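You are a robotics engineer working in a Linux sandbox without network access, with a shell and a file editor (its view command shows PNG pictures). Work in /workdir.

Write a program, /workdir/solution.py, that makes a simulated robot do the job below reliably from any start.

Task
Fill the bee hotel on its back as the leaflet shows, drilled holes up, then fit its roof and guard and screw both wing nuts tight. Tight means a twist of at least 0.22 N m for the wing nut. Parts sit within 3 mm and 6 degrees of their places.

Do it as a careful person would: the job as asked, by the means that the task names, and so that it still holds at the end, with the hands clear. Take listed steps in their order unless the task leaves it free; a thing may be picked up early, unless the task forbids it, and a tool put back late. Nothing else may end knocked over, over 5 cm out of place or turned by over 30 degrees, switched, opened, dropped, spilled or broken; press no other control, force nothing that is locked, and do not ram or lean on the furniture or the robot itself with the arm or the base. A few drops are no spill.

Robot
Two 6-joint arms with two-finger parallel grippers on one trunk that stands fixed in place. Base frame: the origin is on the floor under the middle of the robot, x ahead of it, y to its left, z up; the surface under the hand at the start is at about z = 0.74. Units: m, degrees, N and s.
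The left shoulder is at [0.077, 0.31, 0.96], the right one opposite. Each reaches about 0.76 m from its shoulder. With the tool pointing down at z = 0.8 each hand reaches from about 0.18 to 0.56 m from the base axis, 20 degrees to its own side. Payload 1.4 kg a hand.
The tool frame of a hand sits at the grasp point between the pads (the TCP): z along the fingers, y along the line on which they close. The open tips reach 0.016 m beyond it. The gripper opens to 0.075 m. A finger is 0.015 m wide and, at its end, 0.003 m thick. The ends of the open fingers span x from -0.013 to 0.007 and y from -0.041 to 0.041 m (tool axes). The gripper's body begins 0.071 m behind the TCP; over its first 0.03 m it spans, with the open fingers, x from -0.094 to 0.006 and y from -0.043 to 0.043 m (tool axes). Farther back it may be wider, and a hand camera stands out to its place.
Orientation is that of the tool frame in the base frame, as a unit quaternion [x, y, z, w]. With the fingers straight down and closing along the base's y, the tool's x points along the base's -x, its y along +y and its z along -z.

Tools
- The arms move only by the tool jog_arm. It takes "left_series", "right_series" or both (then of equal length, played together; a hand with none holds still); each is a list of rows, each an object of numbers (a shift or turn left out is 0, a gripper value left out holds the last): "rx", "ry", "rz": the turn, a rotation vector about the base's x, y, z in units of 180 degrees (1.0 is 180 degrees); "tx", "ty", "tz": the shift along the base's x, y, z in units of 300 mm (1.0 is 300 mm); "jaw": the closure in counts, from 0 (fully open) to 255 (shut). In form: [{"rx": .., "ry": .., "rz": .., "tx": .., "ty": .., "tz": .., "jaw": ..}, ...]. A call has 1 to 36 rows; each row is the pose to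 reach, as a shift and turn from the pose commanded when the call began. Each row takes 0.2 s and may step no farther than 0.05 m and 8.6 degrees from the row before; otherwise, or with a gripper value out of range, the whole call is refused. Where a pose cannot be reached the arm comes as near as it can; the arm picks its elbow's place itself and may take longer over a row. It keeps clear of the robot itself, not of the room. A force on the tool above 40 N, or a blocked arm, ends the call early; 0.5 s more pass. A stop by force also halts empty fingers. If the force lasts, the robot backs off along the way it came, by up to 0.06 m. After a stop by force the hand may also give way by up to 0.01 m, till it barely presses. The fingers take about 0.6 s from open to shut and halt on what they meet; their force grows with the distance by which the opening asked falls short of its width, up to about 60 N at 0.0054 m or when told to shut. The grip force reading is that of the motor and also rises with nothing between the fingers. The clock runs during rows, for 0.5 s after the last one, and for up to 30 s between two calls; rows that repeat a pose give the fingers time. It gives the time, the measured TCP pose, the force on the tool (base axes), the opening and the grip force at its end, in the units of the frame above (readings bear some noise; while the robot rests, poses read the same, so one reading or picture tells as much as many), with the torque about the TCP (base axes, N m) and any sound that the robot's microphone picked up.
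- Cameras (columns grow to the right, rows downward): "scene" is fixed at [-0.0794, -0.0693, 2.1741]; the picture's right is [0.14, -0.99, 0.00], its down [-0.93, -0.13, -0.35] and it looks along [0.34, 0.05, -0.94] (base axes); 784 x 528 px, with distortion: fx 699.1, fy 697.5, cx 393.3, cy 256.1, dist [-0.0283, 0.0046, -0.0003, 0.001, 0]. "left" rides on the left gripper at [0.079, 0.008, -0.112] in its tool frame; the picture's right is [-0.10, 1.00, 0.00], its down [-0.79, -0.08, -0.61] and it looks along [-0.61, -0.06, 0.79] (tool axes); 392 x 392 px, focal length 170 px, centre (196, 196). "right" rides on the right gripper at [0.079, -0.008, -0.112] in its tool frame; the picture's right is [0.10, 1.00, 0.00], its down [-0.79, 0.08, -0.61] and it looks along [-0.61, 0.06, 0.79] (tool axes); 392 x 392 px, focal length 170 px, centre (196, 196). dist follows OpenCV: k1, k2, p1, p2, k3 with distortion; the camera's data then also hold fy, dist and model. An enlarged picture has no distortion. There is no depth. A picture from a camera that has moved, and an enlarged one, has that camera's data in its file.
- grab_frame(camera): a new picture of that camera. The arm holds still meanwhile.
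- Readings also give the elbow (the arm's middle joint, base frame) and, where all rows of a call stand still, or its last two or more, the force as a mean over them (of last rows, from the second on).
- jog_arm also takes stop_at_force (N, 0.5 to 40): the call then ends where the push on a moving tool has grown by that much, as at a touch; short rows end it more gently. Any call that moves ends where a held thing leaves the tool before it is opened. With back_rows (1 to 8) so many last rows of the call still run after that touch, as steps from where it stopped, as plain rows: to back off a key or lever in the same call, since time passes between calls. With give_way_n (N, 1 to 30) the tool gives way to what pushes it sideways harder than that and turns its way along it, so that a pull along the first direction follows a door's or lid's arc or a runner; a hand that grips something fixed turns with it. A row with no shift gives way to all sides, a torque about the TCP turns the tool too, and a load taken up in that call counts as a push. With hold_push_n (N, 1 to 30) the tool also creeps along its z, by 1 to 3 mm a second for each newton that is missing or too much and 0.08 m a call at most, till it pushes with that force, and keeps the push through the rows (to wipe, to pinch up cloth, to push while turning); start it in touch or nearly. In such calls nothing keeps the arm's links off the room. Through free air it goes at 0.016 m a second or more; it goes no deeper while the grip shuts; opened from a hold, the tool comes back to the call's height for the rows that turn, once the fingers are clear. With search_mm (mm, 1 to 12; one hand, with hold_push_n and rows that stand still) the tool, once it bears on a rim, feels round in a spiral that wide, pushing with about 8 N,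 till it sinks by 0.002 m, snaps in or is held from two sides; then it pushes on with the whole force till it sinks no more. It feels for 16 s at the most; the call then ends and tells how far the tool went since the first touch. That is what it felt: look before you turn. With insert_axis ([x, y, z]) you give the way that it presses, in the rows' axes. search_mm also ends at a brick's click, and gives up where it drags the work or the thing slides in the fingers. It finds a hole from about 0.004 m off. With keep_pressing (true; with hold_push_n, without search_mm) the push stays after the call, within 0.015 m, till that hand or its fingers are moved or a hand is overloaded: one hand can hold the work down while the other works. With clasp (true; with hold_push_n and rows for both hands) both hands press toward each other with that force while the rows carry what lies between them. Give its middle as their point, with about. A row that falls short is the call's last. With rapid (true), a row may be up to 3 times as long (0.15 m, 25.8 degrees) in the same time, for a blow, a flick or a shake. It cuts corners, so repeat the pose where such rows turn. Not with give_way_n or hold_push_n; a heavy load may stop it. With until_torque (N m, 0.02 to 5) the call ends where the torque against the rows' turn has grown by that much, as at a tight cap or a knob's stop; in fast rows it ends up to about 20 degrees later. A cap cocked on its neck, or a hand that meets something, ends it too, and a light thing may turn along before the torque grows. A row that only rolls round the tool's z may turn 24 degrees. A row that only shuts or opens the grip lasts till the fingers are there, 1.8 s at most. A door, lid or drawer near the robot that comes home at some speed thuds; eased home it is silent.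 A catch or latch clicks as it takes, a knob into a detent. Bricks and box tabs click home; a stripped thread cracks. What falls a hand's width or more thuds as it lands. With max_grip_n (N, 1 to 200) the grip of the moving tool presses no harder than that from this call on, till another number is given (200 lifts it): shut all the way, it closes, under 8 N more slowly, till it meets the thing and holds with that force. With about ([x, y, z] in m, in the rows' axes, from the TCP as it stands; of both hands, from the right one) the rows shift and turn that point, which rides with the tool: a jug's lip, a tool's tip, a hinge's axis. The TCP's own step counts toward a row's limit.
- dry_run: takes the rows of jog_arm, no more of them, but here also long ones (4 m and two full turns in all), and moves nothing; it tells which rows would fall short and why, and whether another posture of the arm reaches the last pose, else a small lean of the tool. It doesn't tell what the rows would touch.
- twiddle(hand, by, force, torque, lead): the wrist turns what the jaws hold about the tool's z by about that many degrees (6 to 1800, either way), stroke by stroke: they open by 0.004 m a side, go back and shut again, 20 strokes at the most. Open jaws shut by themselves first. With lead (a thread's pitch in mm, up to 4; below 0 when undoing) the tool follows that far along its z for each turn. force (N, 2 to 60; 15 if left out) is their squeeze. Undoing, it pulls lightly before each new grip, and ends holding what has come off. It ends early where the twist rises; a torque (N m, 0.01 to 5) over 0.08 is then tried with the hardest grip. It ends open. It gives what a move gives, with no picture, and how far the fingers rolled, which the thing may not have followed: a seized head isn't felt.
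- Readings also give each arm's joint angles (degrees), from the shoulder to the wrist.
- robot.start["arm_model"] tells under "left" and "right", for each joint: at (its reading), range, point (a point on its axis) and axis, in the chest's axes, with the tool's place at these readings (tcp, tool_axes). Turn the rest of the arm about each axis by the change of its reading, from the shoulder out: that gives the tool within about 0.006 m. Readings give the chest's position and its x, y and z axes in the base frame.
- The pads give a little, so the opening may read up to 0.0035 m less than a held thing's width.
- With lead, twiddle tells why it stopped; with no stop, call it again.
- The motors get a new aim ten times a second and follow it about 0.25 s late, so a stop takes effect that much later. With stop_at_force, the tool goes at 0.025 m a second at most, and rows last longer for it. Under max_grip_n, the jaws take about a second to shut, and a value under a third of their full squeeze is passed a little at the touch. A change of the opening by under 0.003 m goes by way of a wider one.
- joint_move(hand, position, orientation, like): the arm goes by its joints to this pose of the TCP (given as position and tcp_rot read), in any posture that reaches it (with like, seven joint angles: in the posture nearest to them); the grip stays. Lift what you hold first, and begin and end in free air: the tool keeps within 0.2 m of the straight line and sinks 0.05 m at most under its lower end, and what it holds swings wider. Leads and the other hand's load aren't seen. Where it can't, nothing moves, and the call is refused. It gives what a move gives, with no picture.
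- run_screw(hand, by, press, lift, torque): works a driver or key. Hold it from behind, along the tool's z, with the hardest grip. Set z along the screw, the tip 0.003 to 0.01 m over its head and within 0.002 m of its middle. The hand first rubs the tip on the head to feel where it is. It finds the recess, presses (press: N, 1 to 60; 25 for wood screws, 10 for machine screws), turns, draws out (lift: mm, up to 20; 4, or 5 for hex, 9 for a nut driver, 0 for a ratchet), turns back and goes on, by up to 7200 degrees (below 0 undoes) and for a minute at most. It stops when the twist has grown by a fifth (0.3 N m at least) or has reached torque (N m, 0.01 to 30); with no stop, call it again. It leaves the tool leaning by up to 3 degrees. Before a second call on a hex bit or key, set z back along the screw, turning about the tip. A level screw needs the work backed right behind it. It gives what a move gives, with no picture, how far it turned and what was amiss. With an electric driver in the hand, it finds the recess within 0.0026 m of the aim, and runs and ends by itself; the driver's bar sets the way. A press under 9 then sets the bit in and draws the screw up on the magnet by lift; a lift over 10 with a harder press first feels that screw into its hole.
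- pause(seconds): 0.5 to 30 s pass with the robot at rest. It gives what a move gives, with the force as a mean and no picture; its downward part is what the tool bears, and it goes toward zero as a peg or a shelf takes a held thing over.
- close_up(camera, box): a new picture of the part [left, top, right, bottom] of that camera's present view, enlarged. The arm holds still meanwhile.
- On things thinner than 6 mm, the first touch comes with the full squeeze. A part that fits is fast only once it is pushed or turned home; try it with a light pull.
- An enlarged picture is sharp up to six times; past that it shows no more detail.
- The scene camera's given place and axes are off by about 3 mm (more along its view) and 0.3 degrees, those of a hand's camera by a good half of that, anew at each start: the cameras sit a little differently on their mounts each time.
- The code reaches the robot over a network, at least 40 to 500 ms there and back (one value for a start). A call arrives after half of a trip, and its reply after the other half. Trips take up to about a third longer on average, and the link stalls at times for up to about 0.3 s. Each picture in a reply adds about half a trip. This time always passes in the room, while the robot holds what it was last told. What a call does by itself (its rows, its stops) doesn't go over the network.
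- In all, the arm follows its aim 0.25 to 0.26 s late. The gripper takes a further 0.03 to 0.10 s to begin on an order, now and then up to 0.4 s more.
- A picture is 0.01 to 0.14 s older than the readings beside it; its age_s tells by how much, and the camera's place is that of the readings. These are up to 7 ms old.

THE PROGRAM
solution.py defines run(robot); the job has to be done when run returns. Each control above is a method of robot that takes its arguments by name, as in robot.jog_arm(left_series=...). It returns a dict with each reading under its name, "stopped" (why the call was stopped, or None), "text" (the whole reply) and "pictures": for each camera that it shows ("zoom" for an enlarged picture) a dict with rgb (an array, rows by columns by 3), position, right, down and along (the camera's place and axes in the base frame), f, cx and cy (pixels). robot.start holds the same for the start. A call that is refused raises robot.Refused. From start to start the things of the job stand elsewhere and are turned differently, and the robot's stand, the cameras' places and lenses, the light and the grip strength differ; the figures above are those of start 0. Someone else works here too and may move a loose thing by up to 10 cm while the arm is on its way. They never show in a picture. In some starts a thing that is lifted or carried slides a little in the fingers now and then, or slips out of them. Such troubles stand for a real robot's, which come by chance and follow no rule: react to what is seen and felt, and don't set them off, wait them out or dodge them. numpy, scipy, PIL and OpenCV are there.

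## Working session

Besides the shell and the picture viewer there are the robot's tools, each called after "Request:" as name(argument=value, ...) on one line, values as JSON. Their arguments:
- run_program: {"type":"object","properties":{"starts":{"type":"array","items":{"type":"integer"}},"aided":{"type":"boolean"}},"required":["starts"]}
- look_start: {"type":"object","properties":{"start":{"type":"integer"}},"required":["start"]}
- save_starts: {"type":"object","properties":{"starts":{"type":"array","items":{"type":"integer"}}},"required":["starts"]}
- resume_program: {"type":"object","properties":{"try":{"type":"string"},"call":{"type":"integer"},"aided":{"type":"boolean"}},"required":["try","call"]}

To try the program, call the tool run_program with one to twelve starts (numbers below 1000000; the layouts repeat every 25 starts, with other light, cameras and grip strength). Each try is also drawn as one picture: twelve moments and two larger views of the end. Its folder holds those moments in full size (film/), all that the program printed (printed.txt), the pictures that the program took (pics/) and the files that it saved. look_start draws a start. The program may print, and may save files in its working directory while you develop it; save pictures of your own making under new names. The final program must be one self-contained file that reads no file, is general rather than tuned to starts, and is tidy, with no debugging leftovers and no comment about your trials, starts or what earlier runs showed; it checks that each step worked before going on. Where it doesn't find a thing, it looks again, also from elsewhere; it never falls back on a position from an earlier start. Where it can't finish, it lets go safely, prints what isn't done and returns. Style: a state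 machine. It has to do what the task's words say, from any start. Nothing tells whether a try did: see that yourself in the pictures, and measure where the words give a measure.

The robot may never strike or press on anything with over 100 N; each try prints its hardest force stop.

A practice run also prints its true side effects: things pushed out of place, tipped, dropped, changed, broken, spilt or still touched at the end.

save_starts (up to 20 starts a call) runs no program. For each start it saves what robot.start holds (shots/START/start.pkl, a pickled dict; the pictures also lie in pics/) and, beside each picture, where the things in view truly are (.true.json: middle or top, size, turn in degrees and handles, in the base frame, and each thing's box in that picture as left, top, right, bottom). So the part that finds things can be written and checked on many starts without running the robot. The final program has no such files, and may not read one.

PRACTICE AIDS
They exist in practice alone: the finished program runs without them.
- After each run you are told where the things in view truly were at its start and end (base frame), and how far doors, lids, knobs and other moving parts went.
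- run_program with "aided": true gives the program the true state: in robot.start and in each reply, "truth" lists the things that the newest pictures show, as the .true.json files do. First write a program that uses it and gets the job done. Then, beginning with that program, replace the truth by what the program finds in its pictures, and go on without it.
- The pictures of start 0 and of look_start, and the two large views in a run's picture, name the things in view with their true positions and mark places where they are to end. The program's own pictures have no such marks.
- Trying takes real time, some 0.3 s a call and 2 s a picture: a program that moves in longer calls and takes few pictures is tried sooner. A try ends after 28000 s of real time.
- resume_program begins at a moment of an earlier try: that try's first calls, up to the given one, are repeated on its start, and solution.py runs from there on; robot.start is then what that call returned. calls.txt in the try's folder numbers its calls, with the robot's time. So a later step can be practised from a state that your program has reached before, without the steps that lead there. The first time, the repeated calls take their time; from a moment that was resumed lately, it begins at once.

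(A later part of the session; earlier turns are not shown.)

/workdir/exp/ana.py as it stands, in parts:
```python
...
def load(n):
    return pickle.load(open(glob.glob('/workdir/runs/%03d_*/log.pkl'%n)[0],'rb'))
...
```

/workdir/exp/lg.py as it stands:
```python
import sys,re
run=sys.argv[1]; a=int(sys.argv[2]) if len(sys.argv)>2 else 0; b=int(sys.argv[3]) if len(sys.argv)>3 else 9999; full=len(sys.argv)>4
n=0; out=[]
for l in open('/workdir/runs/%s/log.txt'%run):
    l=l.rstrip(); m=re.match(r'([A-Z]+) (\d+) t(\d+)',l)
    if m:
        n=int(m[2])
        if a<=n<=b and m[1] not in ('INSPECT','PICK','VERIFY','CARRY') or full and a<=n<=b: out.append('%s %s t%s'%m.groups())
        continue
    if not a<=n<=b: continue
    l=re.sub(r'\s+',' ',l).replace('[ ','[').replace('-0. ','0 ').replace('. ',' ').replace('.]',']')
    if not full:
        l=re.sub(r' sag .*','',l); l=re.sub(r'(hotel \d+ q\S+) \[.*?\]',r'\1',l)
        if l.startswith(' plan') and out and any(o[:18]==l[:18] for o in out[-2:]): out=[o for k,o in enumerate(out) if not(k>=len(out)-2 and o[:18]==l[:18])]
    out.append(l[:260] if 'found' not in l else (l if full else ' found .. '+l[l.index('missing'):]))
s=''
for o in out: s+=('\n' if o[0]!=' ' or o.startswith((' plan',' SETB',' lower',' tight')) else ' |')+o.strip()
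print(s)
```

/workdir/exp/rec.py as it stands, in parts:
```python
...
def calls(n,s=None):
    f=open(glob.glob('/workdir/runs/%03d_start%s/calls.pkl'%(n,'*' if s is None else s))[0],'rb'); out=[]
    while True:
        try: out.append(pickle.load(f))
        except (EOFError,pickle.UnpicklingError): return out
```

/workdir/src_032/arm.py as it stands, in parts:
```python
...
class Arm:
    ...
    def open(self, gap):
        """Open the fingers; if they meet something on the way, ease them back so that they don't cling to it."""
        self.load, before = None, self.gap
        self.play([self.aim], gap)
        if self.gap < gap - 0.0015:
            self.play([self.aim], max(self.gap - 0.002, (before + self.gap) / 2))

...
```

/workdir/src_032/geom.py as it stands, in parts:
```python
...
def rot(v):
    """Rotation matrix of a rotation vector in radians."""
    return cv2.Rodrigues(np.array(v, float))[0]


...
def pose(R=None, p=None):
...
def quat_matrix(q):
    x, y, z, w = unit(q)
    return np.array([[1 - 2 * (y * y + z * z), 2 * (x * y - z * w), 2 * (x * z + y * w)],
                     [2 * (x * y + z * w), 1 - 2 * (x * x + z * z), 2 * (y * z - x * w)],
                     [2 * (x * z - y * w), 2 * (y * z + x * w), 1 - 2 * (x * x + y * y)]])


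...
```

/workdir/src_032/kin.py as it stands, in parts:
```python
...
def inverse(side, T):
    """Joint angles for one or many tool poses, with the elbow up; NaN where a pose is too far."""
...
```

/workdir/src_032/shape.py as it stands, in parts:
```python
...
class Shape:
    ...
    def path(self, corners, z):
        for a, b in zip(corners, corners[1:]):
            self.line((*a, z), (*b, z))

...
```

```bash
cd /workdir; for s in 40 104 100 38; do echo == $s; grep -E "grasp|plan [lr]" runs/032_start$s/log.txt | awk '/plan/{a=$2; r=""; for(i=1;i<=NF;i++) if($i ~ /^r0\./) r=$i" "$(i+1)" "$(i+2)} /grasp/{print a, r, $0}' | sed -e 's/  */ /g' | cut -c1-150 | head -22; done; cat exp/rec.py; cat exp/replay.py
```

```text
== 40
r r0.34 lean 0 grasp 313 [-0.8 -1.1 -0.5 -0.4 0.1 0.2] gap 28.4 of 28.8 sag [ 0.4 2.3 -1. -0.1 -2.1 0.1]
r r0.42 lean 0 grasp 335 [-1.5 -1.8 -1.3 0.1 0.1 -0.2] gap 15.7 of 15.7 sag [ 1.8 2.3 -1.2 0.6 1.3 1.7]
l r0.50 lean 1 grasp 355 [ 1.5 -0.8 0.5 -0.1 -0.2 -0. ] gap 6.9 of 7.8 sag [ 0.3 -0.1 -0.1 -0.2 -0.2 -0. ]
l r0.44 lean 10 grasp 391 [ 1.9 -1.2 3.4 -0.3 -0.3 0.1] gap 7.0 of 7.8 sag [ 0.5 0.6 -1.5 1.2 0.3 0.1]
r r0.37 lean 0 grasp 425 [-3.1 -1.8 3.4 0.1 -0.1 0.2] gap 17.0 of 18.0 sag [ 1.3 2.5 -2.5 2.1 0.2 1.1]
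r r0.46 lean 5 grasp 457 [-4.5 -6. 2.1 -0. 0. 0. ] gap 15.9 of 18.0 sag [ 0.9 2.5 -2.5 2.5 0.3 0.8]
l r0.40 lean 4 grasp 493 [1.5 0.5 2. 0. 0. 0. ] gap 15.4 of 18.0 sag [ 0.2 0.4 -1.3 1.1 -0.4 0. ]
l r0.47 lean 5 grasp 525 [ 2.4 1.8 0.1 -0.3 -0. 0.3] gap 15.8 of 18.0 sag [-0.2 1.1 -2.4 1.4 -0.6 -0.3]
l r0.52 lean 5 grasp 554 [-1.7 0.9 -2.4 0.2 -0. -0. ] gap 16.0 of 18.0 sag [ 0.2 0.3 -0.7 0.1 0. -0. ]
l r0.40 lean 5 grasp 572 [ 1.1 0.1 2. 0.3 -0.2 -0.2] gap 16.4 of 18.0 sag [ 0.2 0.3 -1. 0.8 -0.5 0.1]
l r0.56 lean 25 grasp 605 [-3.9 2.6 -7.1 0.5 0.7 0.1] gap 16.8 of 18.0 sag [ 0.1 1.5 -2.5 2. -0.5 -0.2]
l r0.35 lean 5 grasp 622 [ 1. 0.7 -0.2 0.2 -0. -0.1] gap 16.6 of 18.0 sag [ 0.2 0.4 -1.3 1.2 -0.4 0. ]
l r0.54 lean 25 grasp 654 [-0.6 0.5 -2.1 0.1 0.1 0.1] gap 22.4 of 24.0 sag [ 0.2 1. -2.2 1.4 -0.4 -0.1]
l r0.23 lean 15 grasp 707 [ 0.7 1. 0.4 0.2 0.3 -0.2] gap 22.3 of 24.0 sag [ 0.4 0.2 -1. 1. -0.3 0.2]
l r0.35 lean 20 grasp 881 [-0.6 1.4 0.2 0.2 -0.1 0.3] gap 22.1 of 24.0 sag [ 0.2 0.1 -0.8 0.4 -0.5 0.1]
l r0.35 lean 24 grasp 965 [ 0.1 -0. -0.2 -0.2 -0.5 -0. ] gap 22.2 of 24.0 sag [ 0.4 -0.3 -0.6 0.7 -0.4 0.2]
l r0.35 lean 45 grasp 1051 [ 0.4 -0.4 -0.7 -0. 0.1 -0.4] gap 21.5 of 24.0 sag [ 0.4 -0.3 -0.9 1.4 -0. 0.1]
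l r0.35 lean 15 grasp 1069 [-1.1 0.2 1.1 -0.3 -0.1 -0.2] gap 22.3 of 24.0 sag [ 0.2 0.6 -1.4 1.1 -0.5 0.2]
l r0.40 lean 24 grasp 1115 [-0.3 -0.1 -1. -0.3 -0.4 0.2] gap 22.3 of 24.0 sag [ 0.4 -0.1 -0.5 0.6 -0.3 0.2]
l r0.35 lean 20 grasp 1164 [-0.8 1. 0.3 -0. -0.2 0.2] gap 22.5 of 24.0 sag [ 0.3 0.5 -1.6 1.4 -0.3 0.2]
l r0.35 lean 29 grasp 1209 [-0. 1.3 -0.2 -0.3 0. -0.1] gap 22.6 of 24.0 sag [ 0.3 0.2 -1. 0.9 -0.5 0.2]
l r0.35 lean 25 grasp 1254 [-1. -1.4 -0.2 -0. 0.1 -0.2] gap 21.3 of 24.0 sag [ 0.4 0.2 -1.1 1. -0.2 0.2]
== 104
l r0.43 lean 0 grasp 139 [0.3 0.6 0.8 0.3 0. 0.2] gap 15.9 of 15.7 sag [-0.1 0.2 -0.3 0.2 0. 0. ]
l r0.55 lean 14 grasp 159 [ 0.1 -0. 0.8 0.3 -0.4 0. ] gap 7.7 of 7.8 sag [ 0.1 0. 0.3 -0.3 0. -0.1]
l r0.50 lean 12 grasp 195 [-0.1 0.8 0.1 -0. 0.1 -0. ] gap 7.4 of 7.8 sag [ 0. -0.1 0. 0. 0.1 0. ]
l r0.40 lean 0 grasp 227 [ 0.1 -0. 1.9 0.1 -0. 0.1] gap 16.6 of 18.0 sag [ 0. -0.1 0. -0.1 -0. -0.1]
l r0.40 lean 1 grasp 259 [-0.4 0.5 1.7 -0.1 0.1 0. ] gap 15.7 of 18.0 sag [-0. -0.2 0.1 0. 0.1 0.1]
l r0.46 lean 5 grasp 288 [-1.4 -0.1 -1.2 -0.2 -0.2 0.2] gap 16.0 of 18.0 sag [ 0. -0.1 -0. 0. 0.1 0. ]
l r0.46 lean 0 grasp 319 [ 0.5 0.4 1.3 -0.1 0. 0.2] gap 15.7 of 18.0 sag [ 0.1 0. -0.1 0. -0. 0.1]
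l r0.50 lean 5 grasp 352 [ 0.5 0.5 -0.1 -0. -0. 0. ] gap 15.5 of 18.0 sag [ 0.1 -0. -0.2 0.2 0. 0.2]
l r0.51 lean 6 grasp 381 [0.2 0.9 1.4 0.1 0.2 0.1] gap 15.7 of 18.0 sag [ 0.1 -0. -0.2 0.2 0. 0.1]
l r0.37 lean 15 grasp 410 [-0.9 -0.8 -1. -0.3 0.3 0.1] gap 21.3 of 24.0 sag [ 0.1 -0. -0. 0.1 -0. 0.1]
l r0.65 lean 50 grasp 580 [-1. 1.4 0.9 -0.2 0.2 0.1] gap 22.7 of 24.0 sag [ 0. -0.2 0.3 -0.2 0. 0. ]
l r0.39 lean 15 grasp 597 [ 1. 0.8 0.9 -0.1 0.2 0. ] gap 21.4 of 24.0 sag [ 0.1 -0.2 0. -0. 0.1 0.1]
l r0.38 lean 10 grasp 724 [ 0. 1. 2.2 -0.1 0.1 0.2] gap 21.5 of 24.0 sag [ 0.1 -0.3 0.1 0.1 0. 0.1]
l r0.36 lean 15 grasp 796 [-1.2 0.3 0.2 -0.1 0.1 -0. ] gap 21.4 of 24.0 sag [ 0.1 -0.2 0. 0.2 0. -0. ]
l r0.38 lean 15 grasp 888 [ 0. 0.5 -1.5 -0.2 0.4 0.3] gap 21.6 of 24.0 sag [ 0.1 -0.2 -0.1 0.2 0.1 0.1]
l r0.40 lean 10 grasp 959 [ 0.6 0. 1.3 -0.1 0.1 0.1] gap 21.4 of 24.0 sag [ 0.2 -0.3 0.2 -0.1 0.1 0. ]
== 100
r r0.36 lean 0 grasp 137 [ 1. -1.2 0.7 -0.1 -0.1 -0.2] gap 22.5 of 24.0 sag [-0. -0. -0.1 0. 0.1 0. ]
r r0.51 lean 10 grasp 157 [ 0.4 -1.5 -1.1 -0.1 0.2 -0.3] gap 15.7 of 15.9 sag [ 0.1 0.2 -0.3 0.1 0. 0. ]
l r0.54 lean 17 grasp 177 [-0.2 0.5 0.5 -0. 0.1 0.1] gap 7.7 of 7.8 sag [-0.1 0. -0. 0.1 -0. -0.1]
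l r0.49 lean 10 grasp 210 [ 0.2 0. 1.8 -0.3 0. 0.1] gap 7.2 of 7.8 sag [-0. -0. -0.1 0.2 -0.2 -0.1]
l r0.28 lean 9 grasp 242 [-0.7 -1.1 0.4 -0.2 0.3 -0.4] gap 15.9 of 18.0 sag [ 0. -0.1 -0. 0.1 -0. -0. ]
l r0.48 lean 15 grasp 271 [-0.2 1.8 1. 0.1 0.2 -0. ] gap 16.7 of 18.0 sag [-0.1 -0.1 0.2 -0.2 -0. 0. ]
l r0.33 lean 15 grasp 305 [-2.2 0.3 -0.7 -0.2 0.4 0.2] gap 16.6 of 18.0 sag [ 0.1 -0.1 0.2 -0.1 -0.1 -0.1]
l r0.32 lean 0 grasp 336 [-1. -0.1 0.3 -0.2 0.2 0.1] gap 16.8 of 18.0 sag [-0. -0.2 0.2 -0.1 -0. 0. ]
l r0.39 lean 10 grasp 364 [-0.9 0.7 0.3 0. 0.1 -0. ] gap 15.7 of 18.0 sag [ 0. -0.1 0.2 -0.2 -0.1 -0. ]
l r0.43 lean 40 grasp 393 [1. 1.6 1. 0. 0.1 0.3] gap 15.6 of 18.0 sag [-0.1 -0. 0.1 -0.1 -0.1 0. ]
l r0.37 lean 10 grasp 410 [ 1.3 0. 1.9 -0.2 -0.3 0.2] gap 16.5 of 18.0 sag [-0.1 0. -0.1 0. -0.1 0. ]
r r0.40 lean 0 grasp 442 [0.4 0.9 0.2 0.2 0. 0.1] gap 22.7 of 24.0 sag [ 0.2 0. -0. -0.1 0. 0. ]
l r0.35 lean 15 grasp 471 [-1.4 0. 0.1 -0.2 0. -0. ] gap 22.6 of 24.0 sag [-0. -0. -0. -0. 0. -0.]
l r0.45 lean 10 grasp 499 [-0.3 -0.1 0.7 -0.1 -0.1 0.1] gap 21.2 of 24.0 sag [-0. -0.1 -0.2 0.1 -0.1 -0.1]
l r0.28 lean 5 grasp 528 [ 0.7 0.7 1.6 -0. -0.2 0.3] gap 21.9 of 24.0 sag [ 0. -0.1 -0.2 0.1 -0. 0. ]
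l r0.43 lean 5 grasp 557 [ 0.6 -1.2 2.6 -0.1 -0.2 -0.2] gap 28.4 of 28.8 sag [-0. -0.1 -0.2 0.2 -0. -0.1]
l r0.45 lean 1 grasp 589 [-1.7 0.5 -0.7 -0.3 0.2 0.2] gap 28.1 of 28.8 sag [-0.1 -0. -0.1 0.1 0. -0.2]
l r0.67 lean 49 grasp 623 [ 0.7 0.6 1.6 0.1 -0.1 0.2] gap 49.1 of 50.0 sag [-0. -0.2 -0. 0.1 -0.1 0. ]
l r0.40 lean 15 grasp 640 [ 0.3 1.4 2.1 -0.1 -0.3 0.2] gap 48.4 of 50.0 sag [ 0. -0.3 0.1 0. -0.1 -0. ]
== 38
r r0.39 lean 5 grasp 131 [ 0.8 -0.1 0.2 -0.1 -0.2 -0.1] gap 28.4 of 28.8 sag [ 0.1 -0. -0. -0. 0. 0.1]
r r0.51 lean 0 grasp 151 [ 0.2 -0.1 0.4 -0.1 -0. -0.2] gap 16.0 of 15.7 sag [ 0. -0.2 0.2 -0.1 0. 0. ]
l r0.55 lean 7 grasp 170 [-1.1 -0.5 -2.1 0.1 0.2 0.2] gap 7.0 of 7.8 sag [-0.1 0.2 -0.4 0.2 -0. -0. ]
l r0.49 lean 10 grasp 219 [-0.3 1.9 1.7 -0.1 -0.2 0.2] gap 7.2 of 7.8 sag [-0.1 -0. 0. 0. -0. 0. ]
l r0.27 lean 5 grasp 253 [-1.8 -0.5 -0.3 -0.2 0.1 -0.1] gap 15.7 of 18.0 sag [-0.2 0. -0.2 0.2 0. -0.1]
l r0.42 lean 5 grasp 285 [ 0.2 0.2 0.4 -0.1 0.1 0. ] gap 15.8 of 18.0 sag [-0.1 -0.1 -0.2 0.2 -0.1 -0.1]
l r0.33 lean 5 grasp 317 [-0.6 -0.1 0.7 -0.3 -0.1 0.2] gap 15.8 of 18.0 sag [-0.1 -0. -0.1 0. -0. -0.1]
l r0.40 lean 5 grasp 348 [ 0.2 -0.6 0.3 -0.3 -0. -0. ] gap 16.5 of 18.0 sag [-0. -0. -0.1 0.1 -0. -0.1]
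l r0.39 lean 43 grasp 380 [-0.5 1.3 1.1 -0.5 0.1 0.2] gap 15.8 of 18.0 sag [-0.2 -0.1 0.1 -0. -0.1 -0.2]
l r0.33 lean 30 grasp 400 [-1.4 0.7 3. -0.1 -0. -0. ] gap 15.8 of 18.0 sag [-0.1 -0. 0. -0. -0. -0.1]
l r0.39 lean 5 grasp 417 [ 1. 0.3 1.6 -0.1 -0.3 0.1] gap 16.6 of 18.0 sag [-0.2 0.1 -0.2 -0.1 -0.1 -0.2]
l r0.23 lean 25 grasp 457 [ 0.7 -0.4 0.6 -0.1 -0.2 0.2] gap 15.9 of 18.0 sag [-0.3 0. -0.1 0.1 -0.1 -0.2]
l r0.38 lean 0 grasp 474 [ 0.3 0.6 -0.6 -0.1 0.1 -0. ] gap 16.4 of 18.0 sag [-0.3 0. -0.1 0. -0.2 -0.1]
l r0.40 lean 5 grasp 502 [-2.7 -0.6 -1.6 -0.5 0.3 0.3] gap 21.2 of 24.0 sag [-0.2 0. -0.2 0.2 -0.1 -0. ]
l r0.47 lean 15 grasp 530 [-0.1 0.7 0.4 0. 0.1 -0. ] gap 22.6 of 24.0 sag [-0.2 -0.1 0.2 -0. 0. -0. ]
l r0.23 lean 5 grasp 559 [-0.9 -0.1 0.6 -0.2 0.2 0.1] gap 21.6 of 24.0 sag [-0.2 -0.1 0. 0.1 -0.1 -0.1]
l r0.62 lean 21 grasp 590 [-0.6 3.3 -0.3 -0.2 0.2 0.2] gap 22.3 of 24.0 sag [-0.2 0.2 -0.6 0.5 -0.1 -0.1]
r r0.38 lean 0 grasp 623 [-0.5 0.3 1.8 0.3 -0. -0.1] gap 28.0 of 28.8 sag [-0. -0.2 0.1 0.1 0.1 0.1]
l r0.70 lean 67 grasp 654 [ 3.4 -0.9 11. 0.1 -0.8 -0.1] gap 28.8 of 28.8 sag [-0.3 -0.3 -0.4 0.4 -0.2 -0.1]
l r0.40 lean 5 grasp 672 [-0.3 -0.3 0.5 -0.2 0.2 0.1] gap 28.3 of 28.8 sag [-0.3 -0.2 -0. 0.2 -0.3 -0.1]
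l r0.60 lean 30 grasp 711 [-0.2 0.9 -3. 0.3 0.2 0.1] gap 48.5 of 50.0 sag [-0. -0.6 0.4 -0.1 -0.1 0. ]
r r0.62 lean 31 grasp 748 [-0.7 -1.5 0.6 0.2 -0. -0.1] gap 9.2 of 9.2 sag [-0.1 -0.3 0.6 -0.3 0.1 0. ]
import sys; sys.path[:0]=['/workdir/src','/workdir/exp']
import pickle, time, glob
class Rec:
    def __init__(s,robot):
        s.robot=robot; s.start=robot.start; s.Refused=robot.Refused; s.f=open('calls.pkl','wb'); s.n=0; s.note('start',robot.start)
    def note(s,tag,data=None):
        pickle.dump(('note',tag,data),s.f); s.f.flush()
    def __getattr__(s,name):
        fn=getattr(s.robot,name)
        def call(**kw):
            r=fn(**kw); s.n+=1; pickle.dump((name,kw,r),s.f); s.f.flush(); return r
        return call
def calls(n,s=None):
    f=open(glob.glob('/workdir/runs/%03d_start%s/calls.pkl'%(n,'*' if s is None else s))[0],'rb'); out=[]
    while True:
        try: out.append(pickle.load(f))
        except (EOFError,pickle.UnpicklingError): return out
from devrun import *
import devrun
from ana import sheet
np.set_printoptions(precision=1,suppress=True,linewidth=200)
class Replay:
    class Refused(Exception): pass
    def __init__(s,name,n):
        f=open('/workdir/runs/%s/calls.pkl'%name,'rb'); s.C=[]
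        while True:
            try: s.C.append(pickle.load(f))
            except Exception: break
        s.start=s.C[0][2]; s.C=[c for c in s.C if c[0]!='note']; s.base=min(int(x[:4]) for x in os.listdir('/workdir/runs/%s/st'%name)); s.n=n
    def __getattr__(s,name):
        def call(**kw):
            c=s.C[s.n-s.base]; s.n+=1
            assert c[0]==name,(name,c[0],s.n); return c[2]
        return call
def state(name,n):
    G.robot=Replay(name,n); G.job=load_state(name,n); upgrade(G.job); G.log=sys.stdout; G.pics=False; return G.job
def seek(j,n):
    """bring the arms' readings to just before call n (1-based)"""
    R=G.robot
    for k in range(R.n,n-1):
        c=R.C[k-R.base]
        if 'left_position' in c[2]:
            for a in j.crew.arms:
                if c[0]!='jog_arm' or a.side+'_series' in c[1]: lg,G.log=G.log,None; a.read(c[2]); G.log=lg
    R.n=n-1
```

```bash
cd /workdir; python exp/lg.py 032_start40 0 415 | cut -c1-400; grep -n '!' runs/032_start40/log.txt | cut -c1-220 | head -20
```

```text
START 0 t0
CALIBRATE 2 t3 |calib [1.5 0.8 0.4 0.6 1.3 1 0.8 1.1 1.3 1.1 1.4 1.4] ('left', array([-0.4, 0.5, 0.1, -1.1, 0.1, 0.5]), array([-5.1, -1.4, 1.8])) ('right', array([-1 , 0.2, -0.8, -7.9, -1.9, -1.3]), array([-36.1, 0.6, 2.4]))
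SURVEY 31 t85 |! 76 stopped in row 17 (right hand): the arm was blocked; the commanded pose is now the measured one
SETBACK 76 Setback stopped in row 17 (right hand): the arm was blocked; the commanded pose is now the measured one
RECOVER 76 t140
SURVEY 78 t142 |again 167 q0.82 66 [1.7 -0.8 -0.3 0 -0.3 -0.1] |found .. missing {'nesting tube': 1, 'roof': 1, 'wing nut': 1} 44s |found .. missing {'roof': 1, 'wing nut': 1} 3s |found .. missing {'roof': 1, 'wing nut': 1} 4s |found .. missing {'roof': 1, 'wing nut': 1} 3s |found .. missing {'roof': 1} 2s |found .. missing {'roof': 1} 0s
CHOOSE 199 t348
SURVEY 199 t348 |again 288 q0.84 66 [-2.2 0.3 0.3 0 0.2 0 ] |found .. missing {'nesting tube': 1, 'wing nut': 1} 40s |found .. missing {'nesting tube': 1} 1s |found .. missing {} 0s
CHOOSE 301 t510 |again 306 q0.92 2 [0.8 0.8 0 0.2 0 0.2]
plan r drilled block (0.293 -0.053 0.769) yaw 65 tilt 0 r0.34 lean 0 skew 0 gap 51 -> spot (0.28 -0.62) yaw -135 tilt 0 lean 0 cost 9.2 0.5s |glance 310 q0.85 [1.1 1 0 0.2 0.2 -0.1] |grasp 313 [-0.8 -1.1 -0.5 -0.4 0.1 0.2] gap 28.4 of 28.8 |load q0.76 [-0.1 -0.2 1 -0.4 0 0.1]
CHOOSE 321 t559 |again 327 q0.80 3 [0.4 -0.8 0.1 0.1 0 0.1]
plan r case (0.443 -0.121 0.788) yaw -100 tilt 0 r0.42 lean 0 skew 0 gap 38 -> spot (0.34 -0.10) yaw -120 tilt 0 lean 0 cost 10.6 0.2s |glance 331 q0.80 [0.5 1.5 -0.6 -0.1 0.1 0.1] |grasp 335 [-1.5 -1.8 -1.3 0.1 0.1 -0.2] gap 15.7 of 15.7 |load q0.83 [-1.1 -0.3 0.8 -0.4 -0.1 -0.1]
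CHOOSE 343 t607 |again 348 q0.91 2 [-0.5 0.3 0 0 0 0.2]
plan l long divider (0.554 0.243 0.773) yaw 90 tilt 1 r0.50 lean 1 skew 0 gap 30 -> place lean 0 cost 1.7 0.0s |glance 352 q0.92 [1.2 0 0.6 0 -0.2 -0.3] |grasp 355 [1.5 -0.8 0.5 -0.1 -0.2 0 ] gap 6.9 of 7.8 |side q0.71 [-2.1 5.9 -1.9 0.9 0.1 0.5] across 0.42 |hotel 357 q0.82 both q0.79 [1.1 -0.2 -0.9 0.8 0.6 0 ] foot [0.4 -4.6 109.3] |hotel 363 q0.82 load q0.83 [0 -0.2 0.3 -1.1 -0.1 0.2] foot [4 -
lower 374 goal 0 ok (0.6 1.2 75) (0.3 0.5 59) w(-0.8 -0.9 55) (-0.4 0.0 54) (-0.5 -0.2 30) (-0.8 -0.7 10) (-0.7 -0.2 0) |hotel 379 q0.80 |part 380 q0.96 [1.4 -0.9 3 -0.2 -1.5 0 ]
CHOOSE 380 t684 |again 384 q0.93 2 [0.2 1.2 -0.6 0.3 0.1 0 ]
plan l short divider (0.501 0.242 0.776) yaw 90 tilt 0 r0.44 lean 10 skew 0 gap 30 -> place lean 10 cost 2.9 0.0s |glance 388 q0.75 [-2 3.2 0.5 0.5 0 -0.2] |grasp 391 [1.9 -1.2 3.4 -0.3 -0.3 0.1] gap 7.0 of 7.8 |side q0.77 [-0.7 3.3 1 0.7 -0.4 0.1] across 0.77 |hotel 393 q0.87 both q0.85 [-2.7 -0.1 2 0 -0.3 -0.2] SLID foot [3 2 87.4] |hotel 399 q0.87 load q0.92 [0.3 -0.1 -0.1 -0.1 0.1 0.1] foot [0
lower 407 goal 0 ok (0.0 0.4 50) (-0.3 -0.2 30) (-0.4 0.1 8) (-0.1 0.8 0) |hotel 412 q0.86 |part 413 q0.88 [-0.4 -0.1 0.9 -0.3 0.3 -0.3]
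CHOOSE 413 t750 |again 418 q0.86 2 [0.7 1.7 -0.2 0.1 -0.1 -0.5]
plan r bamboo cane (0.265 0.005 0.769) yaw -0 tilt 0 r0.37 lean 0 skew 0 gap 40 -> place lean 0 cost 1.6 0.7s
5:      ! 76 stopped in row 17 (right hand): the arm was blocked; the commanded pose is now the measured one
296:      ! 977 right hand out of reach, approached as far as the arm can: row 7 (row 7: joint 4 at its end (1 is at the shoulder); short by 0.011 m and 2.0 degrees)
```

```bash
cd /workdir; cat > exp/aim.py <<'E'
# commanded (accumulated from the rows) against measured pose
import sys,pickle,os; sys.path[:0]=['/workdir/src']
from kin import *
np.set_printoptions(precision=1,suppress=True,linewidth=220)
name=sys.argv[1]; side=sys.argv[2]; a,b=int(sys.argv[3]),int(sys.argv[4]); f=open('/workdir/runs/%s/calls.pkl'%name,'rb'); n=0; C=None
while n<b:
    c=pickle.load(f)
    if c[0]=='note': continue
    n+=1; r=c[2]
    if c[0]=='joint_move' and c[1]['hand']==side: C=pose(quat_matrix(c[1]['orientation']),c[1]['position'])
    if c[0]=='jog_arm' and side+'_series' in c[1]:
        rows=c[1][side+'_series']; l=rows[-1]; q=np.array(r[side+'_joint angles'])[[0,1,3,4,5,6]]
        M=pose(quat_matrix(r[side+'_tcp_rot']),r[side+'_position'])
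        qs=np.array([inverse(side,pose(rot(np.array([l['rx'],l['ry'],l['rz']])*np.pi)@C[:3,:3],C[:3,3]+np.array([l['tx'],l['ty'],l['tz']])*.3)) for l in rows])
        C=pose(rot(np.array([l['rx'],l['ry'],l['rz']])*np.pi)@C[:3,:3],C[:3,3]+np.array([l['tx'],l['ty'],l['tz']])*.3)
        odd=[k for k in r if 'reach' in k]
        if r['stopped'] or odd: C=M
        if n>=a: print(n,'t%.0f'%r['clock'],len(rows),'q',q,'cmd-q',inverse(side,C)-q,'dp',(C-M)[:3,3]*1000,'j3min %.1f j4max %.1f'%(qs[:,2].min(),qs[:,3].max()),r['stopped'] or '',odd or '')
E
python exp/aim.py 032_start40 left 349 395; python exp/aim.py 032_start40 right 55 82
```

```text
349 t623 10 q [ 0.  59.8 48.9 72.9 90.4 89.3] cmd-q [ 0.3  0.6 -0.8  0.   0.   0.2] dp [ 2.4 -3.  -0.9] j3min 46.1 j4max 75.2  
350 t626 13 q [ 0.4 60.  48.4 73.3 90.8 89.7] cmd-q [ 0.2 -0.  -0.6 -0.1 -0.4 -0. ] dp [ 3.  -3.   2.6] j3min 46.6 j4max 74.4  
351 t630 13 q [ 0.8 60.2 47.  73.5 90.3 89.7] cmd-q [ 0.1 -0.2  0.3 -0.4 -0.2 -0. ] dp [ 0.7 -1.8  0.6] j3min 46.1 j4max 74.3  
353 t632 7 q [ 0.5 61.6 51.7 67.2 90.3 89.4] cmd-q [ 0.4 -0.3  0.3 -0.2 -0.1 -0. ] dp [-0.  -3.2  1.1] j3min 49.1 j4max 71.0  
354 t633 1 q [ 0.6 61.7 51.8 67.5 90.4 89.3] cmd-q [ 0.3 -0.4  0.2 -0.5 -0.2  0.1] dp [ 2.3 -3.3  2.2] j3min 52.0 j4max 67.0  
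355 t635 5 q [ 0.8 60.  49.2 71.8 90.4 89.3] cmd-q [ 0.1 -0.3 -1.6  0.9 -0.3 -0. ] dp [ 4.  -2.3  9.8] j3min 47.6 j4max 72.7  
356 t639 18 q [ 48.9  47.1  52.3  81.4  89.4 107.9] cmd-q [-0.1 -0.5 -0.2 -0.6 -0.1 -0.2] dp [ 1.9 -3.1  5.6] j3min 36.8 j4max 84.2  
362 t653 14 q [ 49.2  48.4  53.5  79.   89.9 108.1] cmd-q [-0.1  0.5 -0.9  0.  -0.3 -0.3] dp [ 2.3 -1.8  0.8] j3min 51.4 j4max 80.2  
365 t658 13 q [ 48.9  47.4  56.5  76.6  90.  108.1] cmd-q [-0.2  0.1 -0.9 -0.1 -0.2 -0.3] dp [ 3.1 -2.5  4. ] j3min 54.4 j4max 77.7  
368 t660 5 q [ 48.8  47.5  59.2  73.2  90.  108.1] cmd-q [-0.1  0.3 -0.1 -0.6 -0.1 -0.3] dp [ 2.3 -1.7 -1.8] j3min 57.2 j4max 74.7  
369 t662 6 q [ 48.8  48.   62.2  69.9  90.  108. ] cmd-q [-0.1  0.6  0.3 -1.3 -0.1 -0.1] dp [ 2.5 -2.  -6.5] j3min 60.0 j4max 71.6  
370 t670 36 q [ 48.8  48.1  62.6  69.7  90.1 108.1] cmd-q [-0.1  0.6 -1.3  0.6  0.2 -0.3] dp [ 2.9 -1.5  1.2] j3min 58.6 j4max 71.5  
371 t672 4 q [ 48.8  48.1  62.9  69.2  90.1 108.1] cmd-q [-0.1  0.2 -0.4 -0.6 -0.2 -0.3] dp [ 2.8 -3.   0.8] j3min 62.3 j4max 68.8  
372 t674 7 q [ 48.9  49.4  66.1  64.8  90.1 108.2] cmd-q [-0.2  0.4 -0.5 -0.4 -0.2 -0.3] dp [ 3.4 -2.2 -0.1] j3min 63.2 j4max 67.7  
373 t676 7 q [ 48.9  50.7  68.6  61.1  90.1 108.2] cmd-q [-0.2  0.5 -0.6 -0.7 -0.2 -0.3] dp [ 3.4 -2.7 -1.6] j3min 66.2 j4max 63.4  
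374 t678 5 q [ 48.9  51.5  69.3  59.5  90.1 108.2] cmd-q [-0.2  0.8 -0.1 -1.3 -0.2 -0.3] dp [ 3.2 -2.6 -5.1] j3min 68.4 j4max 59.7  
375 t679 4 q [ 48.8  51.5  69.3  59.6  90.1 108.1] cmd-q [-0.2  0.2 -0.8 -0.1 -0.1 -0.2] dp [ 3.7 -2.6  2. ] j3min 68.5 j4max 59.5  
376 t681 1 q [ 48.8  51.5  69.1  59.8  90.  108.2] cmd-q [-0.2  0.2 -0.6 -0.3 -0.  -0.3] dp [ 3.7 -2.5  1.6] j3min 68.5 j4max 59.5  
377 t683 7 q [ 48.8  48.8  63.5  68.2  90.1 108.1] cmd-q [-0.1 -0.4 -0.8  0.  -0.2 -0.2] dp [ 3.3 -3.   7.1] j3min 62.7 j4max 68.2  
378 t684 3 q [ 48.8  48.8  63.5  68.2  90.1 108.1] cmd-q [-0.1 -0.4 -0.8  0.  -0.2 -0.2] dp [ 3.3 -3.   7. ] j3min 62.7 j4max 68.2  
381 t692 30 q [ 22.8  40.3  74.9  50.  118.6  56.6] cmd-q [ 0.   0.4 -0.6  0.3 -0.3  0. ] dp [ 1.2 -1.8 -0.2] j3min 57.7 j4max 75.8  
383 t696 15 q [ -9.4  17.2 116.9   9.   60.3  51.4] cmd-q [ 0.1 -0.2  0.1 -0.7 -0.5  0.2] dp [ 1.9 -1.4  3.7] j3min 76.1 j4max 48.4  
385 t701 20 q [  3.5  43.1  77.1  58.9  79.6 -86.8] cmd-q [ 0.3  1.4 -2.   1.2  0.6 -0.1] dp [ 2.7 -0.7 -2. ] j3min 73.9 j4max 61.8  
386 t704 13 q [  3.7  43.6  76.1  59.3  79.9 -87. ] cmd-q [ 0.4  0.5 -1.3  1.1  0.3  0.1] dp [ 0.7 -2.2  1.2] j3min 73.6 j4max 61.6  
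387 t708 13 q [  4.4  43.9  76.2  60.1  80.4 -86.7] cmd-q [ 0.4  0.6 -1.8  1.4  0.2  0.2] dp [ 2.8 -2.7  3.5] j3min 73.2 j4max 62.7  
389 t710 7 q [  4.3  45.8  78.9  55.1  80.6 -86.8] cmd-q [ 0.4  0.8 -1.1  0.9  0.5 -0. ] dp [ 0.2 -2.  -0.9] j3min 75.9 j4max 59.9  
390 t712 1 q [  4.3  45.9  79.2  54.9  80.6 -86.8] cmd-q [ 0.4  0.7 -1.4  1.1  0.5 -0. ] dp [ 1.5 -1.8  0.6] j3min 77.8 j4max 56.0  
391 t713 5 q [  4.4  43.7  76.1  60.   80.7 -86.8] cmd-q [ 0.4  0.  -1.5  1.4  0.1  0.1] dp [ 2.5 -2.3  6.6] j3min 74.6 j4max 61.4  
392 t719 23 q [56.9 42.9 62.3 65.7 94.5 25.6] cmd-q [-0.   1.  -1.7  1.1 -0.2 -0.2] dp [ 1.2 -1.7  0. ] j3min 56.8 j4max 77.1  
56 t117 13 q [-7.3 43.2 48.  86.3 92.6  3.4] cmd-q [-0.2  0.  -0.8  0.4 -0.1 -0.1] dp [ 0.7 -1.5  3.3] j3min 47.2 j4max 87.3  
60 t121 12 q [-30.3  40.8  51.2  86.1  92.9   5.5] cmd-q [-0.4 -0.3 -0.2  0.2 -0.1 -0.4] dp [-1.5 -1.8  2.4] j3min 47.5 j4max 86.7  
64 t125 12 q [-11.8  55.9  26.5  80.4  93.    2.9] cmd-q [ 0.  -2.8  4.6 -3.5  0.1 -0. ] dp [ 2.5 -0.   4.5] j3min 31.1 j4max 85.5  
68 t130 13 q [11.4 52.1 31.6 76.8 91.8  1.5] cmd-q [ 0.   0.2 -0.1  0.7 -0.  -0.2] dp [-2.5 -1.  -2.3] j3min 31.1 j4max 77.5  
72 t134 13 q [34.6 56.  26.1 79.5 90.9  0. ] cmd-q [ 0.2  0.6 -1.8  1.2  0.1 -0.2] dp [-1.2  0.4  2.8] j3min 24.3 j4max 80.7  
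76 t140 17 q [-52.3  20.9  79.2  86.4  92.1   8.4] cmd-q [ 0.  -0.  -0.1  0.   0.  -0. ] dp [0. 0. 0.] j3min 25.3 j4max 87.3 stopped in row 17 (right hand): the arm was blocked; the commanded pose is now the measured one 
77 t141 1 q [-52.2  20.9  78.2  86.4  92.1   8.4] cmd-q [-0.1 -0.   0.9  0.   0.  -0. ] dp [-2.6  3.1 -2.9] j3min 79.1 j4max 86.4  
78 t142 2 q [-52.2  21.   75.8  86.5  92.3   8.5] cmd-q [-0.1 -0.1  2.3 -0.1 -0.2 -0.2] dp [-5.2  6.1 -7.1] j3min 78.1 j4max 86.4  
79 t144 10 q [-40.    4.6  98.8  72.5  93.2   7.2] cmd-q [ 0.5 -0.1  1.7  0.4  0.1  0.2] dp [-5.6  7.5 -6.1] j3min 81.9 j4max 84.2  
```

```bash
cd /workdir; cat > exp/t60.py <<'E'
import sys,pickle,os; sys.path[:0]=['/workdir/src']
from kin import *
np.set_printoptions(precision=1,suppress=True,linewidth=220)
name,side='032_start40','right'; f=open('/workdir/runs/%s/calls.pkl'%name,'rb'); n=0; C=None
while n<79:
    c=pickle.load(f)
    if c[0]=='note': continue
    n+=1; r=c[2]
    if c[0]=='joint_move' and c[1]['hand']==side: C=pose(quat_matrix(c[1]['orientation']),c[1]['position'])
    if c[0]=='jog_arm' and side+'_series' in c[1]:
        rows=c[1][side+'_series']
        Ts=[pose(rot(np.array([l['rx'],l['ry'],l['rz']])*np.pi)@C[:3,:3],C[:3,3]+np.array([l['tx'],l['ty'],l['tz']])*.3) for l in rows]
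        if n>=76:
            for T in Ts: print(inverse(side,T),T[:3,3]*1000)
            print(r['text'])
        C=Ts[-1]
E
python exp/t60.py | cut -c1-250; grep -h '!' runs/03[012]_start*/log.txt | cut -c1-200 | grep -v sound | head -60
```

```text
[33.1 55.9 25.3 80.9 91.  -0. ] [483.5 -27.1 962.8]
[29.8 54.5 27.2 81.1 91.1  0.3] [493.3 -55.1 965.3]
[24.8 52.5 30.1 81.5 91.2  0.7] [504.5 -98.  969. ]
[19.6 50.3 33.1 81.9 91.2  1.2] [ 511.3 -141.9  972.7]
[14.4 48.2 36.1 82.3 91.3  1.7] [ 513.6 -186.2  976.2]
[ 9.  46.  39.2 82.7 91.4  2.2] [ 511.2 -230.6  979.8]
[ 3.6 43.7 42.4 83.1 91.4  2.7] [ 504.1 -274.4  983.2]
[-2.  41.4 45.6 83.5 91.5  3.2] [ 492.1 -317.2  986.5]
[-7.8 39.  48.9 83.9 91.6  3.7] [ 475.3 -358.3  989.6]
[-13.6  36.6  52.4  84.4  91.7   4.2] [ 453.9 -397.2  992.6]
[-19.7  34.1  55.9  84.8  91.7   4.8] [ 427.8 -433.2  995.5]
[-26.   31.5  59.5  85.3  91.8   5.3] [ 397.4 -465.6  998.1]
[-32.4  28.8  63.3  85.8  91.9   5.9] [ 363.  -493.8 1000.5]
[-39.2  26.   67.2  86.3  92.    6.5] [ 325.  -516.9 1002.6]
[-46.1  23.2  71.2  86.8  92.1   7.2] [ 284.4 -534.2 1004.4]
[-50.8  21.3  73.9  87.1  92.1   7.6] [ 257.1 -542.  1005.4]
[-53.1  20.3  75.2  87.3  92.2   7.8] [ 243.5 -544.8 1005.8]
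clock: 139.7
left_position: [0.2146, 0.5514, 1.0069]
left_tcp_rot: [-0.499, 0.867, -0.001, -0.005]
left_ft_force: [0.2, 0.8, -0.2]
left_wrist_torque: [0.02, -0.02, 0.0]
left_finger_gap: 0.075
left_grasp_force: 0.1
left_joint angles: [-58.5, 15.6, 0.0, 80.7, 84.2, 90.2, 1.3]
left_elbow: [0.1097, 0.3787, 1.2158]
right_position: [0.2409, -0.5336, 0.9892]
right_tcp_rot: [0.503, 0.862, 0.004, -0.059]
right_ft_force: [-1.8, 1.1, -2.5]
right_wrist_torque: [0.02, 0.0, -0.01]
right_finger_gap: 0.0751
right_grasp_force: 0.1
right_joint angles: [-52.3, 20.9, 0.0, 79.2, 86.4, 92.1, 8.4]
right_elbow: [0.1323, -0.3902, 1.2051]
right joints allow a turn about the tool's z of: [110.0, -130.0]
chest position: [-0.0001, 0.0, 0.9602]
chest axes: [[1.0, 0.0, 0.0], [0.0, 1.0, 0.0], [0.0, 0.0, 1.0]]
stops so far: 1
stopped in row 17 (right hand): the arm was blocked; the commanded pose is now the measured one
[-53.1  20.3  75.2  87.3  92.2   7.8] [ 243.5 -544.8 1005.8]
clock: 140.6
left_position: [0.2145, 0.5514, 1.007]
left_tcp_rot: [-0.499, 0.867, -0.001, -0.005]
left_ft_force: [-0.5, 0.3, 0.1]
left_mean force: [0.06, 0.21, 0.06]
left_wrist_torque: [-0.04, 0.04, 0.01]
left_finger_gap: 0.075
left_grasp_force: 0.1
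left_joint angles: [-58.5, 15.6, 0.0, 80.7, 84.2, 90.2, 1.3]
left_elbow: [0.1097, 0.3787, 1.2158]
right_position: [0.2435, -0.5367, 0.9921]
right_tcp_rot: [0.503, 0.863, 0.001, -0.051]
right_ft_force: [-2.1, 2.6, -2.5]
right_mean force: [-1.81, 1.93, -2.03]
right_wrist_torque: [0.01, 0.0, -0.01]
right_finger_gap: 0.0751
right_grasp_force: 0.1
right_joint angles: [-52.2, 20.9, 0.0, 78.2, 86.4, 92.1, 8.4]
right_elbow: [0.1323, -0.3902, 1.2051]
right joints allow a turn about the tool's z of: [110.0, -130.0]
chest position: [-0.0001, 0.0, 0.9602]
chest axes: [[1.0, 0.0, 0.0], [0.0, 1.0, 0.0], [0.0, 0.0, 1.0]]
stops so far: 1
[-53.1  20.3  74.7  87.3  92.2   7.8] [ 244.6 -546.3 1007.3]
[-53.1  20.4  74.2  87.2  92.2   7.8] [ 245.8 -547.9 1008.8]
clock: 141.7
left_position: [0.2145, 0.5514, 1.007]
left_tcp_rot: [-0.499, 0.867, -0.001, -0.005]
left_ft_force: [0.3, -0.8, -0.2]
left_wrist_torque: [0.0, -0.01, -0.04]
left_finger_gap: 0.075
left_grasp_force: 0.0
left_joint angles: [-58.5, 15.6, 0.0, 80.7, 84.2, 90.2, 1.3]
left_elbow: [0.1097, 0.3787, 1.2158]
right_position: [0.2485, -0.5428, 0.9993]
right_tcp_rot: [0.504, 0.863, -0.007, -0.034]
right_ft_force: [-0.5, 0.2, -0.7]
right_wrist_torque: [0.02, 0.03, 0.03]
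right_finger_gap: 0.0751
right_grasp_force: 0.1
right_joint angles: [-52.2, 21.0, 0.0, 75.8, 86.5, 92.3, 8.5]
right_elbow: [0.1273, -0.3898, 1.2069]
right joints allow a turn about the tool's z of: [110.0, -130.0]
chest position: [-0.0001, 0.0, 0.9602]
chest axes: [[1.0, 0.0, 0.0], [0.0, 1.0, 0.0], [0.0, 0.0, 1.0]]
stops so far: 1
[-51.   17.5  78.2  84.9  92.3   7.5] [ 249.9 -536.5 1007.2]
[-47.   11.8  86.   80.2  92.6   7. ] [ 255.8 -513.3 1002.7]
[-42.9   6.1  93.9  75.6  92.9   6.4] [ 258.8 -489.9  996.3]
[-40.9   3.2  97.8  73.3  93.1   6.1] [ 259.3 -478.3  992.4]
[-40.9   3.2  97.8  73.3  93.1   6.1] [ 259.3 -478.3  992.4]
[-40.9   3.2  97.8  73.3  93.1   6.1] [ 259.3 -478.3  992.4]
[-40.9   3.2  97.8  73.3  93.1   6.1] [ 259.3 -478.3  992.4]
[-40.9   3.2  97.8  73.3  93.1   6.1] [ 259.3 -478.3  992.4]
[-40.9   3.2  97.8  73.3  93.1   6.1] [ 259.3 -478.3  992.4]
[-40.9   3.2  97.8  73.3  93.1   6.1] [ 259.3 -478.3  992.4]
clock: 144.5
left_position: [0.2145, 0.5514, 1.007]
left_tcp_rot: [-0.499, 0.867, -0.001, -0.005]
left_ft_force: [-0.3, -1.1, 0.8]
left_mean force: [0.09, 0.02, -0.1]
left_wrist_torque: [-0.02, -0.01, 0.03]
left_finger_gap: 0.075
left_grasp_force: 0.1
left_joint angles: [-58.5, 15.6, 0.0, 80.7, 84.2, 90.2, 1.3]
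left_elbow: [0.1097, 0.3787, 1.2158]
right_position: [0.2623, -0.4746, 0.9819]
right_tcp_rot: [0.401, 0.915, -0.037, 0.026]
right_ft_force: [1.6, -0.5, -0.4]
right_mean force: [1.19, -1.21, 0.84]
right_wrist_torque: [-0.03, 0.01, 0.0]
right_finger_gap: 0.0751
right_grasp_force: 0.0
right_joint angles: [-40.0, 4.6, 0.0, 98.8, 72.5, 93.2, 7.2]
right_elbow: [0.0909, -0.3261, 1.224]
right joints allow a turn about the tool's z of: [110.0, -130.0]
chest position: [-0.0001, 0.0, 0.9602]
chest axes: [[1.0, 0.0, 0.0], [0.0, 1.0, 0.0], [0.0, 0.0, 1.0]]
stops so far: 1
      ! 831 stopped in row 16 (left hand): the torque grew by the amount asked; the commanded pose is now the measured one
      ! 937 stopped in row 23 (right hand): the torque grew by the amount asked; the commanded pose is now the measured one
      ! 831 stopped in row 23 (right hand): the torque grew by the amount asked; the commanded pose is now the measured one
      ! 849 stopped in row 2 (right hand): the torque grew by the amount asked; the commanded pose is now the measured one
      ! 956 stopped in row 19 (right hand): the torque grew by the amount asked; the commanded pose is now the measured one
      ! 595 heard: thud
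      ! 595 stopped in row 9 (left hand): the held thing left the tool; the commanded pose is now the measured one
      ! 668 stopped in row 3 (left hand): the held thing left the tool; the commanded pose is now the measured one
      ! 725 stopped in row 8 (right hand): the held thing left the tool; the commanded pose is now the measured one
      ! 924 stopped in row 4 (right hand): the torque grew by the amount asked; the commanded pose is now the measured one
      ! 1033 stopped in row 21 (right hand): the torque grew by the amount asked; the commanded pose is now the measured one
      ! 913 stopped in row 15 (right hand): the torque grew by the amount asked; the commanded pose is now the measured one
      ! 1202 stopped in row 5 (right hand): the held thing left the tool; the commanded pose is now the measured one
      ! 1337 stopped in row 6 (right hand): the held thing left the tool; the commanded pose is now the measured one
      ! 681 stopped in row 5 (right hand): the held thing left the tool; the commanded pose is now the measured one
      ! 822 stopped in row 3 (right hand): the torque grew by the amount asked; the commanded pose is now the measured one
      ! 976 stopped in row 4 (right hand): the torque grew by the amount asked; the commanded pose is now the measured one
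      ! 812 stopped in row 18 (left hand): the torque grew by the amount asked; the commanded pose is now the measured one
      ! 923 stopped in row 14 (right hand): the torque grew by the amount asked; the commanded pose is now the measured one
      ! 842 stopped in row 15 (left hand): the torque grew by the amount asked; the commanded pose is now the measured one
      ! 955 stopped in row 18 (right hand): the torque grew by the amount asked; the commanded pose is now the measured one
      ! 789 stopped in row 17 (left hand): the torque grew by the amount asked; the commanded pose is now the measured one
      ! 903 stopped in row 25 (right hand): the torque grew by the amount asked; the commanded pose is now the measured one
      ! 916 stopped in row 2 (right hand): the torque grew by the amount asked; the commanded pose is now the measured one
      ! 371 right hand out of reach, approached as far as the arm can: row 2 (row 2: the arm would meet the robot's body; short by 0.007 m and 0.0 degrees)
      ! 854 stopped in row 24 (right hand): the torque grew by the amount asked; the commanded pose is now the measured one
      ! 870 stopped in row 3 (right hand): the torque grew by the amount asked; the commanded pose is now the measured one
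      ! 1068 stopped in row 24 (right hand): the torque grew by the amount asked; the commanded pose is now the measured one
      ! 187 stopped in row 9 (left hand): the held thing left the tool; the commanded pose is now the measured one
      ! 353 left hand out of reach, approached as far as the arm can: row 5 (row 5: the arm would meet the robot's body; short by 0.005 m and 3.0 degrees)
      ! 559 stopped in row 5 (left hand): the held thing left the tool; the commanded pose is now the measured one
      ! 869 stopped in row 4 (right hand): the torque grew by the amount asked; the commanded pose is now the measured one
      ! 1055 stopped in row 17 (left hand): the torque grew by the amount asked; the commanded pose is now the measured one
      ! 903 stopped in row 13 (right hand): the torque grew by the amount asked; the commanded pose is now the measured one
      ! 1019 stopped in row 11 (left hand): the torque grew by the amount asked; the commanded pose is now the measured one
      ! 978 stopped in row 16 (left hand): the torque grew by the amount asked; the commanded pose is now the measured one
      ! 1093 stopped in row 24 (right hand): the torque grew by the amount asked; the commanded pose is now the measured one
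      ! 1110 stopped in row 3 (right hand): the torque grew by the amount asked; the commanded pose is now the measured one
      ! 156 right hand out of reach, approached as far as the arm can: row 14 (row 14: the arm would meet the other arm; short by 0.017 m and 2.0 degrees)
      ! 1084 stopped in row 25 (left hand): the torque grew by the amount asked; the commanded pose is now the measured one
      ! 1099 stopped in row 3 (left hand): the torque grew by the amount asked; the commanded pose is now the measured one
      ! 1217 stopped in row 4 (right hand): the torque grew by the amount asked; the commanded pose is now the measured one
      ! 383 right hand out of reach, approached as far as the arm can: row 3 (row 3: the arm would meet the robot's body; short by 0.009 m and 0.0 degrees)
      ! 793 stopped in row 19 (right hand): the torque grew by the amount asked; the commanded pose is now the measured one
      ! 947 stopped in row 14 (left hand): the torque grew by the amount asked; the commanded pose is now the measured one
      ! 188 stopped in row 6 (left hand): the held thing left the tool; the commanded pose is now the measured one
      ! 554 left hand out of reach, approached as far as the arm can: row 10 (row 10: the arm would meet the robot's body; short by 0.007 m and 5.0 degrees)
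      ! 936 stopped in row 25 (right hand): the torque grew by the amount asked; the commanded pose is now the measured one
      ! 949 stopped in row 2 (right hand): the torque grew by the amount asked; the commanded pose is now the measured one
      ! 1074 stopped in row 10 (left hand): the torque grew by the amount asked; the commanded pose is now the measured one
      ! 76 stopped in row 17 (right hand): the arm was blocked; the commanded pose is now the measured one
      ! 977 right hand out of reach, approached as far as the arm can: row 7 (row 7: joint 4 at its end (1 is at the shoulder); short by 0.011 m and 2.0 degrees)
      ! 848 stopped in row 3 (right hand): the torque grew by the amount asked; the commanded pose is now the measured one
      ! 972 stopped in row 19 (left hand): the torque grew by the amount asked; the commanded pose is now the measured one
      ! 905 stopped in row 25 (right hand): the torque grew by the amount asked; the commanded pose is now the measured one
      ! 920 stopped in row 2 (right hand): the torque grew by the amount asked; the commanded pose is now the measured one
      ! 1053 stopped in row 16 (left hand): the torque grew by the amount asked; the commanded pose is now the measured one
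```

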